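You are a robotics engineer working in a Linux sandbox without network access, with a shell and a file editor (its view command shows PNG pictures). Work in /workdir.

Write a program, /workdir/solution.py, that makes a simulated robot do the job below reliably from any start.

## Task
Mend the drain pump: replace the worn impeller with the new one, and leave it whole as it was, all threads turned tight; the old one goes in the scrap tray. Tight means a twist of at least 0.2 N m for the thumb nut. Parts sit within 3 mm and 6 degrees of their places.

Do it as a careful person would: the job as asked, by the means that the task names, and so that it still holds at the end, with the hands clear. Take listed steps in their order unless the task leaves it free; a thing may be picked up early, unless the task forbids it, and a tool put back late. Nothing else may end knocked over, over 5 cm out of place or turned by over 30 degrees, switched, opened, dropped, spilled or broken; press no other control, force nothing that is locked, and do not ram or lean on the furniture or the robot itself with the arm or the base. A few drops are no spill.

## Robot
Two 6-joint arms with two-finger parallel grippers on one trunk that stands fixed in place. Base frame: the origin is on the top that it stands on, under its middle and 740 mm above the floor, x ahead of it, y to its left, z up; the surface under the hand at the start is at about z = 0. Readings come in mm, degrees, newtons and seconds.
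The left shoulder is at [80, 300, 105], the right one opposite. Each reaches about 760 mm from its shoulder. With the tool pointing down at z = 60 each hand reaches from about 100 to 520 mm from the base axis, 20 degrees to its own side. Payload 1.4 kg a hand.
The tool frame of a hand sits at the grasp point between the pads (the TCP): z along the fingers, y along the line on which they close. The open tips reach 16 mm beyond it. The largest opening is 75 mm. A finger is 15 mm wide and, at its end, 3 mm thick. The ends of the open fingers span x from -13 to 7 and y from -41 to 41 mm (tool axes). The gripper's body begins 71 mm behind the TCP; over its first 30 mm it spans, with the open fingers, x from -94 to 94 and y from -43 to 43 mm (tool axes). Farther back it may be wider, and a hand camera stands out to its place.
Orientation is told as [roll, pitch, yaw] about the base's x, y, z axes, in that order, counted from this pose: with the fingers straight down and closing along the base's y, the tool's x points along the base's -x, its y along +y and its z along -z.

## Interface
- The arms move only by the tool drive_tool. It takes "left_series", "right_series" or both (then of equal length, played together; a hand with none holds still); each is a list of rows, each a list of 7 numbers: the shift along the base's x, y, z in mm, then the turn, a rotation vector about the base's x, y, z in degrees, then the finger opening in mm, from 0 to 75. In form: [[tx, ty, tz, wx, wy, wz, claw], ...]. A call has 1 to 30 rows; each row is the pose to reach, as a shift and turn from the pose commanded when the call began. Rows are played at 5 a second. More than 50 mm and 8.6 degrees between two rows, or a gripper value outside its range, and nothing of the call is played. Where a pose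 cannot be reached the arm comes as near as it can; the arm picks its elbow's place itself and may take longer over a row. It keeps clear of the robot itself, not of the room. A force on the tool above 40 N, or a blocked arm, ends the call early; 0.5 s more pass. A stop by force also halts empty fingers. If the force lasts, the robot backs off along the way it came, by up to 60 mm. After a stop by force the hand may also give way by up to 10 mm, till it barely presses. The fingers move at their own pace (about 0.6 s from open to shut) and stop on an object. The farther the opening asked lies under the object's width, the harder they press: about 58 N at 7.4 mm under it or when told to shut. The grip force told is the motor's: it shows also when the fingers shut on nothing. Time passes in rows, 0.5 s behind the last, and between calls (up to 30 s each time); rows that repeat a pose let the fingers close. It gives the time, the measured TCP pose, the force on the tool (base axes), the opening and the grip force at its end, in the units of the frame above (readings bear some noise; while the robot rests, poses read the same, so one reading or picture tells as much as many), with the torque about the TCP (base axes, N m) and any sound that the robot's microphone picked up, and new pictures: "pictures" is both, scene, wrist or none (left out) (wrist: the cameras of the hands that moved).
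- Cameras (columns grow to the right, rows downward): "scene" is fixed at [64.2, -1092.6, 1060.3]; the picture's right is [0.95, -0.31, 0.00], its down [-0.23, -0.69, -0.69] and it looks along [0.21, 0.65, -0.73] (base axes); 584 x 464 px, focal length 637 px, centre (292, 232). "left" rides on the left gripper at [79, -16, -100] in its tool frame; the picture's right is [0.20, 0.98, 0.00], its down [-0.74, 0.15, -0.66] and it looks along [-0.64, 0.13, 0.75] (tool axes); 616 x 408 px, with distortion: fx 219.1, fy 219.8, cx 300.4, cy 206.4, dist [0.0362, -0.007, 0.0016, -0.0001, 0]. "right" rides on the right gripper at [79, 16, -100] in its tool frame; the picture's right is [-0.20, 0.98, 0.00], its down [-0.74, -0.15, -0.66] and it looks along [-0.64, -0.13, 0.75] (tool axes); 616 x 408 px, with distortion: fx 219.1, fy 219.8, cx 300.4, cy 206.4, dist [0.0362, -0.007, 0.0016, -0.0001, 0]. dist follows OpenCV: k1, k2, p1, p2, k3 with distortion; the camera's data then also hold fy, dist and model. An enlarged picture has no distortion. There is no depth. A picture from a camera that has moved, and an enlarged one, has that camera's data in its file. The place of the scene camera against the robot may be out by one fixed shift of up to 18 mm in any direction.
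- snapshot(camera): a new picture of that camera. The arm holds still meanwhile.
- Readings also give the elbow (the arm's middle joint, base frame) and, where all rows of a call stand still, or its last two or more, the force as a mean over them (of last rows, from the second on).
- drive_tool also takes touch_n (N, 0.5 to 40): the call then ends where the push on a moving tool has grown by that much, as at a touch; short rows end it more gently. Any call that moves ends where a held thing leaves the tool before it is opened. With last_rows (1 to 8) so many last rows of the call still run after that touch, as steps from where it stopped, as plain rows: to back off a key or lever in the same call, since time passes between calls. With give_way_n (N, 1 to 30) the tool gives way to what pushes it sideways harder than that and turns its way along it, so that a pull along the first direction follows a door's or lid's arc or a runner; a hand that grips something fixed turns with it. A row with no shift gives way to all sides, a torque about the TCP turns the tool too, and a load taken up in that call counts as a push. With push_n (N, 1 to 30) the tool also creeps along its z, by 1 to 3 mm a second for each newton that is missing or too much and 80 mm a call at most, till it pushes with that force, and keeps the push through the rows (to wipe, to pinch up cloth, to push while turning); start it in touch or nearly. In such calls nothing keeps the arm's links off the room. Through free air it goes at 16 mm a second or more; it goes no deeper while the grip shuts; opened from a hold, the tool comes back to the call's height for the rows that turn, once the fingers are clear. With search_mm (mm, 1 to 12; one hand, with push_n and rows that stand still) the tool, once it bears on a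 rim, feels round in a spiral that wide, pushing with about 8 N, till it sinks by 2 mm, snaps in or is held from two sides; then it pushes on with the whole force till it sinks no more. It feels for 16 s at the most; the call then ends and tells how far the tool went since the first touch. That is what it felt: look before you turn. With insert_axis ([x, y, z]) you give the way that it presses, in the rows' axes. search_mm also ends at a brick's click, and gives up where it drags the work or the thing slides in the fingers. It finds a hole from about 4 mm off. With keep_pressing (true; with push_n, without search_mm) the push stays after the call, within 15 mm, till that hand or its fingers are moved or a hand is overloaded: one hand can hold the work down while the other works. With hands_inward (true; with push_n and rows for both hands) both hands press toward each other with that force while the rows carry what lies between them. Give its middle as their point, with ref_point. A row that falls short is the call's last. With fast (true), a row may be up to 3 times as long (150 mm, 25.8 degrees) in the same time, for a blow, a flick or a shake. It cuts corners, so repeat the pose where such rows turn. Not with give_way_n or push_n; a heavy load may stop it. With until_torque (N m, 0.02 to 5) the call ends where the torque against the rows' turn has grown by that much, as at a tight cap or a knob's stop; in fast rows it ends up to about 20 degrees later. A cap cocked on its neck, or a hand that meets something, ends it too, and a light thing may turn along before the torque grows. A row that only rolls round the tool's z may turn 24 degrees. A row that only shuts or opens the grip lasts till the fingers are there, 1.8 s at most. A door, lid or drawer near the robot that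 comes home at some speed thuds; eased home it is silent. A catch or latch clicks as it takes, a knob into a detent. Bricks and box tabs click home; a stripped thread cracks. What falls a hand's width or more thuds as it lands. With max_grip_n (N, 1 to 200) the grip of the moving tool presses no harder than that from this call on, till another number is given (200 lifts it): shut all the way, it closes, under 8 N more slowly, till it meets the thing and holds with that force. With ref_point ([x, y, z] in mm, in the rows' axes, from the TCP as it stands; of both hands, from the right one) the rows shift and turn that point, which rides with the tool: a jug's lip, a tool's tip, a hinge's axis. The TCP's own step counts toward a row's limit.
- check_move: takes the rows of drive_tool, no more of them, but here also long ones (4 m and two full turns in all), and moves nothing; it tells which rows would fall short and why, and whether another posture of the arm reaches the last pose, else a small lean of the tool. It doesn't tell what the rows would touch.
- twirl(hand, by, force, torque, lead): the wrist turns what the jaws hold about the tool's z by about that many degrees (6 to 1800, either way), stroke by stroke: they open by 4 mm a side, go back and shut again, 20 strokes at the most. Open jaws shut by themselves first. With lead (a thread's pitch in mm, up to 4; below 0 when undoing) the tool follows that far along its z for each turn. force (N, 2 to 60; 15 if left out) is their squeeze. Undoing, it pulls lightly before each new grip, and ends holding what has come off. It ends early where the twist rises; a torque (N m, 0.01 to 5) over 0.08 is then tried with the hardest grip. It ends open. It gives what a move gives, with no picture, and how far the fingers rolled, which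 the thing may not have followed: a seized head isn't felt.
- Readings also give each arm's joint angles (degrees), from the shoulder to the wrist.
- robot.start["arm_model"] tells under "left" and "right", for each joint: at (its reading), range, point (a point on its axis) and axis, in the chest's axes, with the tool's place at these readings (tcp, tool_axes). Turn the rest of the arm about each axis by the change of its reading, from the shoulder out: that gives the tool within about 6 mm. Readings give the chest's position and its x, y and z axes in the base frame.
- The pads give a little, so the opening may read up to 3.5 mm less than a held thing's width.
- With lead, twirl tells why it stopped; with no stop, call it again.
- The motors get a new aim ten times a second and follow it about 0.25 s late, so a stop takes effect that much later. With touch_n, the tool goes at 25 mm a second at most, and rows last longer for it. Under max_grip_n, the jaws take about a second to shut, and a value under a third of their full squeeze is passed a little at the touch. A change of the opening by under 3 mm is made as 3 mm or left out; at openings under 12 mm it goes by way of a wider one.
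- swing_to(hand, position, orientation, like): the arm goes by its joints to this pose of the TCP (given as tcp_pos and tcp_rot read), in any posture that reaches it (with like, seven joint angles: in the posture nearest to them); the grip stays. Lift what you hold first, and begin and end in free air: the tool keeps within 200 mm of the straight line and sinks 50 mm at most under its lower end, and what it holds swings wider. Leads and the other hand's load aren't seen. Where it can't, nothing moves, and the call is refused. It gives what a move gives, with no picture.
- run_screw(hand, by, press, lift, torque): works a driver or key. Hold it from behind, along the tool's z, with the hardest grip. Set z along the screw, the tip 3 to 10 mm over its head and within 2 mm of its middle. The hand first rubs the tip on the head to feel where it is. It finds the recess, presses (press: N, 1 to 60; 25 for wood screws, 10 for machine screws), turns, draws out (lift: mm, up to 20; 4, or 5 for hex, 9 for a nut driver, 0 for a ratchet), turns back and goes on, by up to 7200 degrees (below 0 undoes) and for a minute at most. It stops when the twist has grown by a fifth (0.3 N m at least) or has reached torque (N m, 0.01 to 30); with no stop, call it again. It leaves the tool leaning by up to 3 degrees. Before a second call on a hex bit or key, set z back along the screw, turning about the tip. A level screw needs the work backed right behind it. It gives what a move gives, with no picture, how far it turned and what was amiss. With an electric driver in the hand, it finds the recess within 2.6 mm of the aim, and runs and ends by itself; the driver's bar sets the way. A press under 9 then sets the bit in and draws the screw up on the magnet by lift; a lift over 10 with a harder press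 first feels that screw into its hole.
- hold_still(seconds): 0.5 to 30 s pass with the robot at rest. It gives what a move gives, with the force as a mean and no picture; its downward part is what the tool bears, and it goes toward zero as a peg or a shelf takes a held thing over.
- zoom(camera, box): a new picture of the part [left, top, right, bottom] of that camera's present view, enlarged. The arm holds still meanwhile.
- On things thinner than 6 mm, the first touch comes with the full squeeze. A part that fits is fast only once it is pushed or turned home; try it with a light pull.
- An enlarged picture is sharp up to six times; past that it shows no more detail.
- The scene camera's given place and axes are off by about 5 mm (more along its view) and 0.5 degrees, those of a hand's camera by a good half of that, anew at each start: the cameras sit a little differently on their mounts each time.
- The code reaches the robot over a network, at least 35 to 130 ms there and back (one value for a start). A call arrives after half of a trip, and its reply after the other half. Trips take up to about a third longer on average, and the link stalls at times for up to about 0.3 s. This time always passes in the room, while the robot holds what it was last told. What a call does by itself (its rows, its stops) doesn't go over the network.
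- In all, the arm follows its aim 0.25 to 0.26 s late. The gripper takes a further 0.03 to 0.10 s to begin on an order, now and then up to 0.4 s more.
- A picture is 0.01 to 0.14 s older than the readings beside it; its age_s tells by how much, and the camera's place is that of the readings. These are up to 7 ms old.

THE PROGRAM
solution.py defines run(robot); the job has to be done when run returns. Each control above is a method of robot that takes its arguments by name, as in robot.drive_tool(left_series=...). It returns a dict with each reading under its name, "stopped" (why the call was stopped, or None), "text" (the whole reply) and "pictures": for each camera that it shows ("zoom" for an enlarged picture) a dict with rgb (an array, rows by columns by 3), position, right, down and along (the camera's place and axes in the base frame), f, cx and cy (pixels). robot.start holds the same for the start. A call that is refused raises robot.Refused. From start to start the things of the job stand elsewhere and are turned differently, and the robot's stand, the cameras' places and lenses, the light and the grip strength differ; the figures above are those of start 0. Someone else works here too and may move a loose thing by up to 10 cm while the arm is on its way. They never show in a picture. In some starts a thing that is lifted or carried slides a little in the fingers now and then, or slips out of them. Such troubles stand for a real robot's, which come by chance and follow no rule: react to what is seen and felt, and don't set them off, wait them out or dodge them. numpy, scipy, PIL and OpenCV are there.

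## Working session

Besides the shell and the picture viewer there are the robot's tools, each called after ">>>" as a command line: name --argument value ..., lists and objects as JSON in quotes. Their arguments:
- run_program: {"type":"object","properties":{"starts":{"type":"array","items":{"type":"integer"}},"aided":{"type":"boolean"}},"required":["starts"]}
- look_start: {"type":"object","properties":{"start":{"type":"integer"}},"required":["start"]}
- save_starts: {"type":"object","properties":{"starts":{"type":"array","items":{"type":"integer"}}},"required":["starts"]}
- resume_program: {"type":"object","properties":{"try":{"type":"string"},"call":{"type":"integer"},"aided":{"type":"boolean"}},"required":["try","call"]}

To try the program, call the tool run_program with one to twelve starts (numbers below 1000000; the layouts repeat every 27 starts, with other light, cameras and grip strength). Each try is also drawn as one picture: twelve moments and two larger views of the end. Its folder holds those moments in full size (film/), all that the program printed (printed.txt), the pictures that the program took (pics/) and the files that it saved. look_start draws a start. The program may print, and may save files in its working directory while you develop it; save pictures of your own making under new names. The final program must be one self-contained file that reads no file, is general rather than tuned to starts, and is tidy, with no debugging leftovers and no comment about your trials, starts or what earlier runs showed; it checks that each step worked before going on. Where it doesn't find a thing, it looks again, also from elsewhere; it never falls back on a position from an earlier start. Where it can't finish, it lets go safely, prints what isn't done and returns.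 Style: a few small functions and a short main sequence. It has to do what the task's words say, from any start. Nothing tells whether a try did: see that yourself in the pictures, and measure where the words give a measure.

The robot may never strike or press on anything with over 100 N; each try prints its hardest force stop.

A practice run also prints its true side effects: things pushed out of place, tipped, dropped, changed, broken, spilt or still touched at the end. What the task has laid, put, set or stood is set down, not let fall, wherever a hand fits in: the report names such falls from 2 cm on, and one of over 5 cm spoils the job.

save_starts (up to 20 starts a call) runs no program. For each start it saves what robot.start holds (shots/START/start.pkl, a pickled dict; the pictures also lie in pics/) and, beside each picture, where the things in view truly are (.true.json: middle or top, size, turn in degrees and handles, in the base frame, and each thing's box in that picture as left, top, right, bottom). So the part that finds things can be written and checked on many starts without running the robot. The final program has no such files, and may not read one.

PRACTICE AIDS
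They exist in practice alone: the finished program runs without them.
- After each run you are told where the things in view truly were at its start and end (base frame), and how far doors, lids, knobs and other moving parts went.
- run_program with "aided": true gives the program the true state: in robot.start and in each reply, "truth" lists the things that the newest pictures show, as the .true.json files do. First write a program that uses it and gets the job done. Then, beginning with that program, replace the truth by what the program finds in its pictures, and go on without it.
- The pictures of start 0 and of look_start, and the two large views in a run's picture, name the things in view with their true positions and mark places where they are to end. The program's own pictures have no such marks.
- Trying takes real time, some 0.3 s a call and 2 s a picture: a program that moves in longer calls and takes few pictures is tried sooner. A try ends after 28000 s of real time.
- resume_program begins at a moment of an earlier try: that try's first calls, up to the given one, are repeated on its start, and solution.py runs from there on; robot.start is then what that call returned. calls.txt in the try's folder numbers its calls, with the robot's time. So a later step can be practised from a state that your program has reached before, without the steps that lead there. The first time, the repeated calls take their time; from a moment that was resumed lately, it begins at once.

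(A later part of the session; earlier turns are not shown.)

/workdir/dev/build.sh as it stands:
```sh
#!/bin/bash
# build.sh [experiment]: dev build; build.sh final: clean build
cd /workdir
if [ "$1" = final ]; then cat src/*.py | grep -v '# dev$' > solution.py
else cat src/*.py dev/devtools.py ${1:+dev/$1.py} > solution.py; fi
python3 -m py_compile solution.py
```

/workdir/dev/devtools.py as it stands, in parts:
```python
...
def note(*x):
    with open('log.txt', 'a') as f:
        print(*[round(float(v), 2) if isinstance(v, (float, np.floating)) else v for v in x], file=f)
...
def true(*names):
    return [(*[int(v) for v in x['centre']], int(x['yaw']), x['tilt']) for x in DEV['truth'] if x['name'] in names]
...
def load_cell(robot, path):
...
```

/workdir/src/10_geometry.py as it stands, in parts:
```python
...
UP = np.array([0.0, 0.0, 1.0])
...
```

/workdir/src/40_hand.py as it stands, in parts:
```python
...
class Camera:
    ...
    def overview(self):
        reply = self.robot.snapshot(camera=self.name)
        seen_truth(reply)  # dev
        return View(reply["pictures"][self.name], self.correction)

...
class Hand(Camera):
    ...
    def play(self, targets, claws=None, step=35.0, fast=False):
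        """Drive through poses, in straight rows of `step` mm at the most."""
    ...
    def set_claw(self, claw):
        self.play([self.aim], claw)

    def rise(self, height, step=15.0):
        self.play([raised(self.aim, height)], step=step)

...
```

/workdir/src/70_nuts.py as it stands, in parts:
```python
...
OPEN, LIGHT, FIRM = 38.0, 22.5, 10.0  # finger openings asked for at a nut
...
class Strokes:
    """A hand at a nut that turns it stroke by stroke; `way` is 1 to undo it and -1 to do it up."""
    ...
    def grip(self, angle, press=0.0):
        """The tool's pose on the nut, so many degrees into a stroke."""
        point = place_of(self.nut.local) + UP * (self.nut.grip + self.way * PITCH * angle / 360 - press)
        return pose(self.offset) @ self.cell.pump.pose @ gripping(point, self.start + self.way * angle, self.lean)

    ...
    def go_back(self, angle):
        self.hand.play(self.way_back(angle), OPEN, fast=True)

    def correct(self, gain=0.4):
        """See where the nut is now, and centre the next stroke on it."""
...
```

View /tmp/m.png

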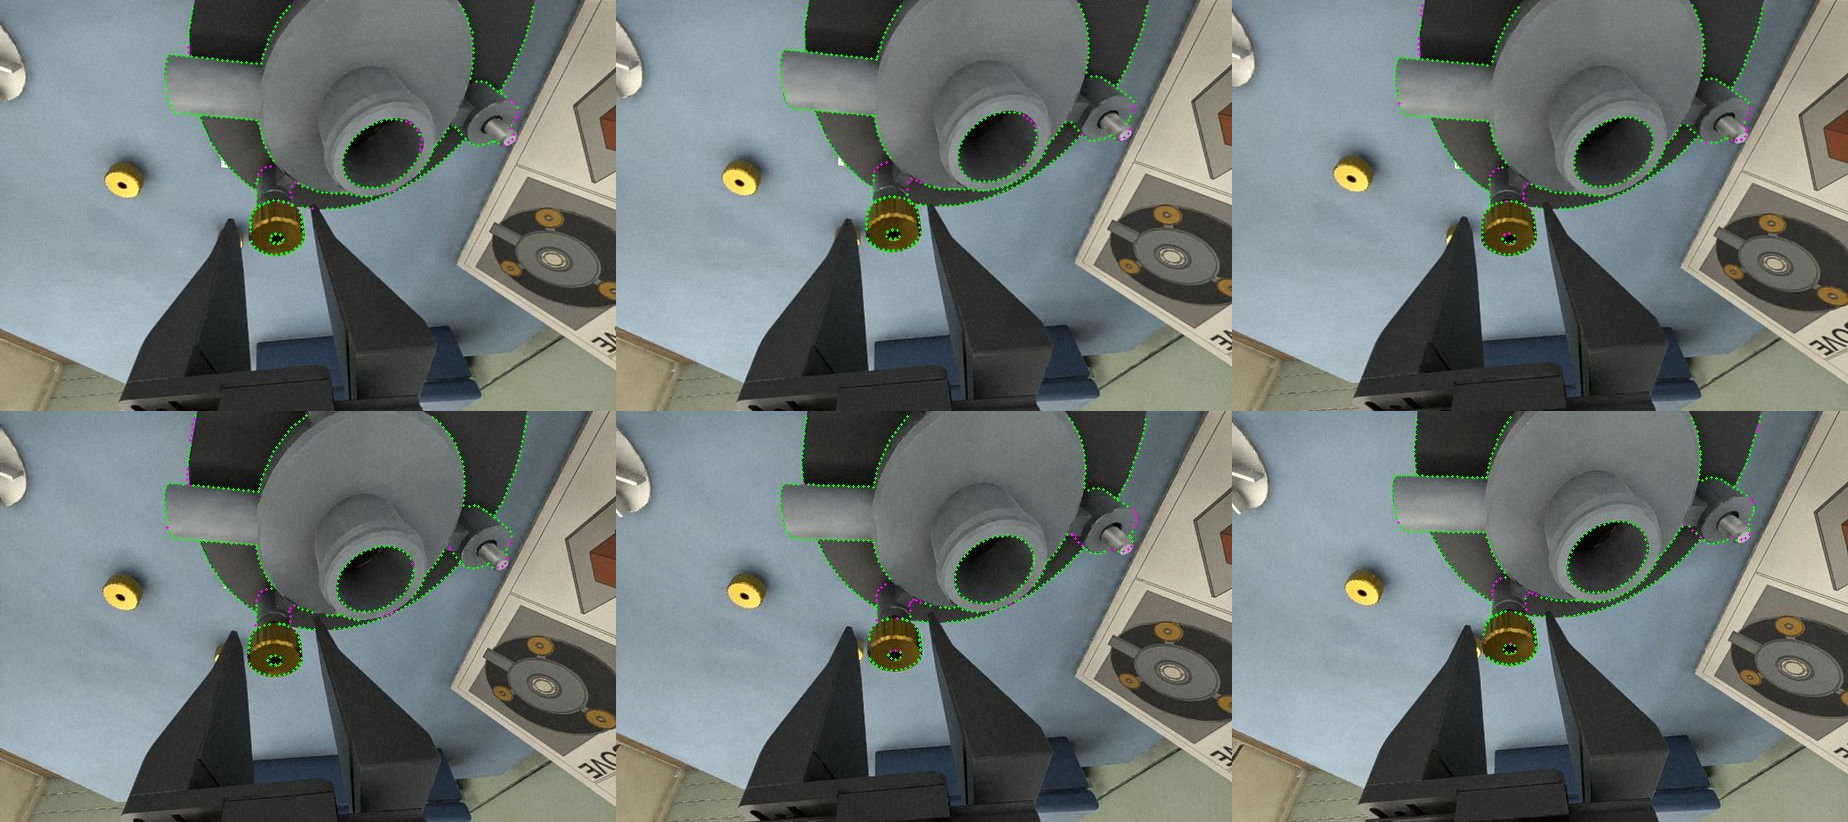

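```bash
cd /workdir && ls runs/025_start5/*.pkl && cat > dev/e19.py <<'EOF'
def run(robot):
    cell = load_cell(robot, '/workdir/runs/025_start5/cell0366.pkl')
    nut = [n for n in cell.nuts if n.carrier is cell.pump][0]
    s = Strokes(cell, nut, 1)
    hand = s.hand
    s.offset = s.offset + UP * 5
    s.go_back(0); s.correct(0)
    for way in (1, -1):
        hand.set_claw(LIGHT)
        for a in (range(10, 150, 15) if way > 0 else range(130, 0, -15)):
            hand.play([s.grip(a)] * 2, fast=True)
            hand.overview(); note(a, true('thumb nut'), true('drain pump motor'))
    for k in range(8):
        hand.rise(4); hand.overview(); note('up', true('thumb nut'), true('drain pump motor'))
EOF
dev/build.sh e19
```

```text
runs/025_start5/cell0036.pkl
runs/025_start5/cell0137.pkl
runs/025_start5/cell0218.pkl
runs/025_start5/cell0279.pkl
runs/025_start5/cell0340.pkl
runs/025_start5/cell0366.pkl
runs/025_start5/cell0380.pkl
runs/025_start5/cell0394.pkl
```

>>> resume_program --try "runs/025_start5" --call 366 --aided true

```text
start 5: the program ran to its end; ended at 799 s after 67 calls; force stops 0; side effects: pump nut is still touched; picture: runs/027_start5/film.png
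truly, at the start (base frame, mm): drain pump motor middle [456.0, -314.0, 51.0], turned -106.0 degrees; new impeller middle [245.0, -280.0, 12.0], turned 28.0 degrees; pump cover middle [452.0, -314.0, 96.0], turned -106.0 degrees; thumb nut middle [510.0, -330.0, 99.0], turned -106.0 degrees; thumb nut middle [442.0, -260.0, 99.0], turned -106.0 degrees; thumb nut middle [416.0, -354.0, 99.0], turned -105.0 degrees; pump scrap top [395.0, -99.0, 4.0], turned -111.0 degrees; coiled drain hose middle [460.0, 210.0, 39.0], turned -90.0 degrees; tool case middle [470.0, -830.0, 58.0], turned -2.0 degrees; scrap tray middle [395.0, -99.0, 14.0], turned -111.0 degrees
truly, at the end (base frame, mm): drain pump motor middle [443.0, -326.0, 58.0], turned -103.0 degrees; new impeller middle [245.0, -280.0, 12.0], turned 28.0 degrees; pump cover middle [441.0, -322.0, 103.0], turned -103.0 degrees; thumb nut middle [287.0, -376.0, 9.0], turned 172.0 degrees; thumb nut middle [347.0, -462.0, 9.0], turned -35.0 degrees; thumb nut middle [407.0, -363.0, 115.0], turned 57.0 degrees; worn impeller middle [444.0, -324.0, 89.0], turned -103.0 degrees; pump scrap top [395.0, -99.0, 4.0], turned -111.0 degrees; leaflet middle [685.0, -357.0, 133.0], turned -88.0 degrees; coiled drain hose middle [460.0, 210.0, 39.0], turned -90.0 degrees; scrap tray middle [395.0, -99.0, 14.0], turned -111.0 degrees
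```

```bash
cd /workdir && tail -60 runs/027_start5/log.txt | cut -c1-200
```

```text
    . 10 765.9 r 3 [ 405.9 -362.8  115.4] lag [-7.1 -1.2 -2.9] F [-3.2  1.7 -3. ] T [-3 -5 -9] gap 38.0 0.1 True 
   see 5 pump 0.93 [ 448.7 -325.2    0.6] [  -0.2    0.3 -104.8] (447, -322, 51, -104, 0)
   see 5 thumb nut 1.0 [ 409.3 -369.    93.5] [   0.    -0.  -135.4] (409, -362, 105, 65, 0)
  stroke 3.12 [ 3.4 -3.  -0.3] 0.09 1417
    . 12 767.2 r 1 [ 410.  -363.2  115.3] lag [-3.  -1.6 -3. ] F [-0.4  0.3  0.1] T [-2  1 -3] gap 25.2 21.9  
    . 13 768.3 r 2 [ 409.7 -364.2  115.4] lag [-2.8 -1.1 -2.8] F [-1.2  1.2  0.1] T [ -8  15 -16] gap 25.2 21.4 True 
10 [(287, -376, 9, 172, 0), (347, -462, 9, -35, 0), (408, -362, 105, 67, 0)] [(447, -322, 51, -104, 0)]
    . 15 769.5 r 2 [ 409.8 -364.2  115.6] lag [-1.9 -0.8 -2.7] F [ 0.   1.2 -1.3] T [-2  4 -8] gap 24.6 19.2 True 
25 [(287, -376, 9, 172, 0), (347, -462, 9, -35, 0), (408, -363, 105, 69, 0)] [(447, -322, 51, -104, 0)]
    . 17 770.9 r 2 [ 410.1 -363.6  117.2] lag [-0.8  0.4 -1.1] F [3.6 0.  0.2] T [ -1   6 -10] gap 24.6 19.5 True 
40 [(287, -376, 9, 172, 0), (347, -462, 9, -35, 0), (408, -363, 106, 84, 1)] [(447, -322, 51, -104, 0)]
    . 19 772.0 r 2 [ 409.8 -364.1  117.3] lag [-0.5  0.6 -1. ] F [-1.6  1.3 -0.2] T [ 0 -6 -6] gap 24.6 19.5 True 
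55 [(287, -376, 9, 172, 0), (347, -462, 9, -35, 0), (408, -363, 107, 99, 1)] [(447, -322, 51, -104, 0)]
    . 21 773.2 r 2 [ 409.9 -364.2  117.9] lag [-0.   1.3 -0.5] F [-3.1  1.7 -3.1] T [ 6 -3 -4] gap 24.6 19.6 True 
70 [(287, -376, 9, 172, 0), (347, -462, 9, -35, 0), (408, -363, 107, 114, 1)] [(447, -322, 51, -104, 0)]
    . 23 774.4 r 2 [ 409.6 -364.3  117.9] lag [-0.1  2.1 -0.5] F [-2.9  0.9 -2.6] T [ 5 -5 -4] gap 24.6 19.4 True 
85 [(287, -376, 9, 172, 0), (347, -462, 9, -35, 0), (408, -363, 107, 129, 1)] [(447, -322, 51, -104, 0)]
    . 25 775.6 r 2 [ 409.7 -364.5  117.8] lag [-0.1  2.8 -0.6] F [1.6 0.4 1.3] T [ 6  2 -6] gap 24.6 19.6 True 
100 [(287, -376, 9, 172, 0), (347, -462, 9, -35, 0), (408, -363, 107, 144, 2)] [(447, -322, 51, -104, 0)]
    . 27 776.8 r 2 [ 409.1 -364.5  117.3] lag [-1.   3.7 -1.2] F [-0.1  1.2 -0.5] T [-1 -3 -7] gap 24.6 19.0 True 
115 [(287, -376, 9, 172, 0), (347, -462, 9, -35, 0), (408, -363, 107, 160, 2)] [(447, -322, 51, -104, 0)]
    . 29 778.0 r 2 [ 408.9 -364.7  117. ] lag [-1.8  4.3 -1.5] F [-0.4  1.4 -0.3] T [-1 -3 -5] gap 24.6 19.1 True 
130 [(287, -376, 9, 172, 0), (347, -462, 9, -35, 0), (408, -363, 107, 175, 2)] [(447, -322, 51, -104, 0)]
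    . 31 779.2 r 2 [ 408.7 -364.8  116. ] lag [-2.7  4.8 -2.6] F [3.9 0.  1.8] T [ 4  4 -3] gap 24.6 19.2 True 
145 [(287, -376, 9, 172, 0), (347, -462, 9, -35, 0), (408, -363, 105, -170, 2)] [(447, -322, 51, -104, 0)]
    . 33 780.2 r 1 [ 408.7 -364.8  115.9] lag [-2.7  4.8 -2.7] F [3.5 0.8 1.4] T [10  5 -4] gap 24.6 19.8  
    . 34 781.2 r 2 [ 408.8 -364.7  116.3] lag [-1.9  4.3 -2.2] F [3.6 1.1 0.9] T [2 6 4] gap 24.6 18.9 True 
130 [(287, -376, 9, 172, 0), (347, -462, 9, -35, 0), (408, -363, 106, 176, 1)] [(447, -322, 51, -104, 0)]
    . 36 782.4 r 2 [ 408.9 -364.4  115.7] lag [-1.2  3.8 -2.8] F [-1.8  0.4 -2.1] T [-4  1  6] gap 24.6 19.7 True 
115 [(287, -376, 9, 172, 0), (347, -462, 9, -35, 0), (408, -363, 105, 162, 0)] [(447, -322, 51, -104, 0)]
    . 38 783.6 r 2 [ 409.2 -364.5  115.7] lag [-0.6  2.8 -2.7] F [-2.9  1.8 -2.9] T [-15 -21   8] gap 24.6 18.6 True 
100 [(287, -376, 9, 172, 0), (347, -462, 9, -35, 0), (408, -363, 105, 147, 0)] [(447, -322, 51, -104, 0)]
    . 40 784.8 r 2 [ 409.5 -364.5  115.6] lag [-0.2  1.9 -2.8] F [-0.1  0.  -2.4] T [-5 -6  8] gap 24.6 19.7 True 
85 [(287, -376, 9, 172, 0), (347, -462, 9, -35, 0), (408, -363, 105, 132, 0)] [(447, -322, 51, -104, 0)]
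    . 42 786.0 r 2 [ 409.6 -364.6  115.6] lag [-0.3  0.9 -2.8] F [-1.6  2.7 -3.2] T [-15 -15   2] gap 24.6 19.3 True 
70 [(287, -376, 9, 172, 0), (347, -462, 9, -35, 0), (408, -363, 105, 117, 0)] [(447, -322, 51, -104, 0)]
    . 44 787.2 r 2 [ 409.8 -364.8  115.5] lag [-0.5 -0.1 -2.8] F [-2.7  1.  -3.6] T [ -1 -13   7] gap 24.6 19.6 True 
55 [(287, -376, 9, 172, 0), (347, -462, 9, -35, 0), (408, -363, 105, 102, 0)] [(447, -322, 51, -104, 0)]
    . 46 788.4 r 2 [ 410.  -364.9  115.5] lag [-0.9 -0.9 -2.8] F [-2.2  1.7 -3.5] T [-21  -6   3] gap 24.6 18.9 True 
40 [(287, -376, 9, 172, 0), (347, -462, 9, -35, 0), (408, -363, 105, 87, 0)] [(447, -322, 51, -104, 0)]
    . 48 789.6 r 2 [ 410.1 -364.9  115.5] lag [-1.6 -1.5 -2.8] F [-0.1  0.1 -1.1] T [ 10 -16   7] gap 24.6 19.5 True 
25 [(287, -376, 9, 172, 0), (347, -462, 9, -35, 0), (408, -363, 105, 72, 0)] [(447, -322, 51, -104, 0)]
    . 50 790.8 r 2 [ 410.  -365.3  115.4] lag [-2.5 -2.2 -2.8] F [ 0.1  0.3 -1.9] T [ -3 -21   4] gap 24.6 18.9 True 
10 [(287, -376, 9, 172, 0), (347, -462, 9, -35, 0), (408, -363, 105, 57, 0)] [(447, -322, 51, -104, 0)]
    . 52 791.8 r 1 [ 409.7 -365.3  115.6] lag [-2.8 -2.2 -6.6] F [-2.2  0.8 -4.9] T [  3 -19  10] gap 24.6 19.5  
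up [(287, -376, 9, 172, 0), (347, -462, 9, -35, 0), (408, -363, 105, 57, 0)] [(447, -322, 51, -104, 0)]
    . 54 792.7 r 1 [ 409. -365.  116.] lag [ -3.5  -1.9 -10.2] F [-6.2  1.7 -7.9] T [  3 -11   9] gap 24.6 19.0  
up [(287, -376, 9, 172, 0), (347, -462, 9, -35, 0), (408, -363, 105, 57, 0)] [(447, -322, 51, -104, 0)]
    . 56 793.7 r 1 [ 409.5 -365.1  116.4] lag [ -3.   -2.  -13.8] F [ -5.2   1.  -10.3] T [  3 -14   4] gap 24.6 18.8  
up [(287, -376, 9, 172, 0), (347, -462, 9, -35, 0), (409, -363, 105, 57, 0)] [(447, -322, 51, -104, 0)]
    . 58 794.7 r 1 [ 409.5 -364.5  117.2] lag [ -3.   -1.4 -17. ] F [ -4.6   1.5 -12. ] T [-10  -6   6] gap 24.6 18.8  
up [(287, -376, 9, 172, 0), (347, -462, 9, -35, 0), (409, -363, 106, 57, 1)] [(447, -322, 52, -104, 1)]
    . 60 795.7 r 1 [ 410.5 -364.7  117.9] lag [ -2.   -1.6 -20.3] F [ -4.2   2.1 -13. ] T [-11  -9   9] gap 24.6 19.1  
up [(287, -376, 9, 172, 0), (347, -462, 9, -35, 0), (410, -363, 106, 57, 1)] [(447, -322, 52, -104, 1)]
    . 62 796.7 r 1 [ 409.5 -365.   121.2] lag [ -3.   -1.9 -21. ] F [ -6.8   1.8 -13.7] T [-4 -3  4] gap 24.6 19.5  
up [(287, -376, 9, 172, 0), (347, -462, 9, -35, 0), (409, -363, 109, 57, 2)] [(446, -323, 54, -103, 2)]
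    . 64 797.7 r 1 [ 408.6 -365.   123.8] lag [ -3.9  -1.9 -22.4] F [ -4.4   1.2 -13.2] T [-10   2   5] gap 24.6 19.5  
up [(287, -376, 9, 172, 0), (347, -462, 9, -35, 0), (408, -363, 112, 57, 3)] [(444, -325, 56, -103, 3)]
    . 66 798.7 r 1 [ 407.8 -365.2  127. ] lag [ -4.7  -2.1 -23.2] F [ -7.9   3.  -15.5] T [-16   4   8] gap 24.6 19.4  
up [(287, -376, 9, 172, 0), (347, -462, 9, -35, 0), (407, -363, 115, 57, 4)] [(443, -326, 58, -103, 4)]
```

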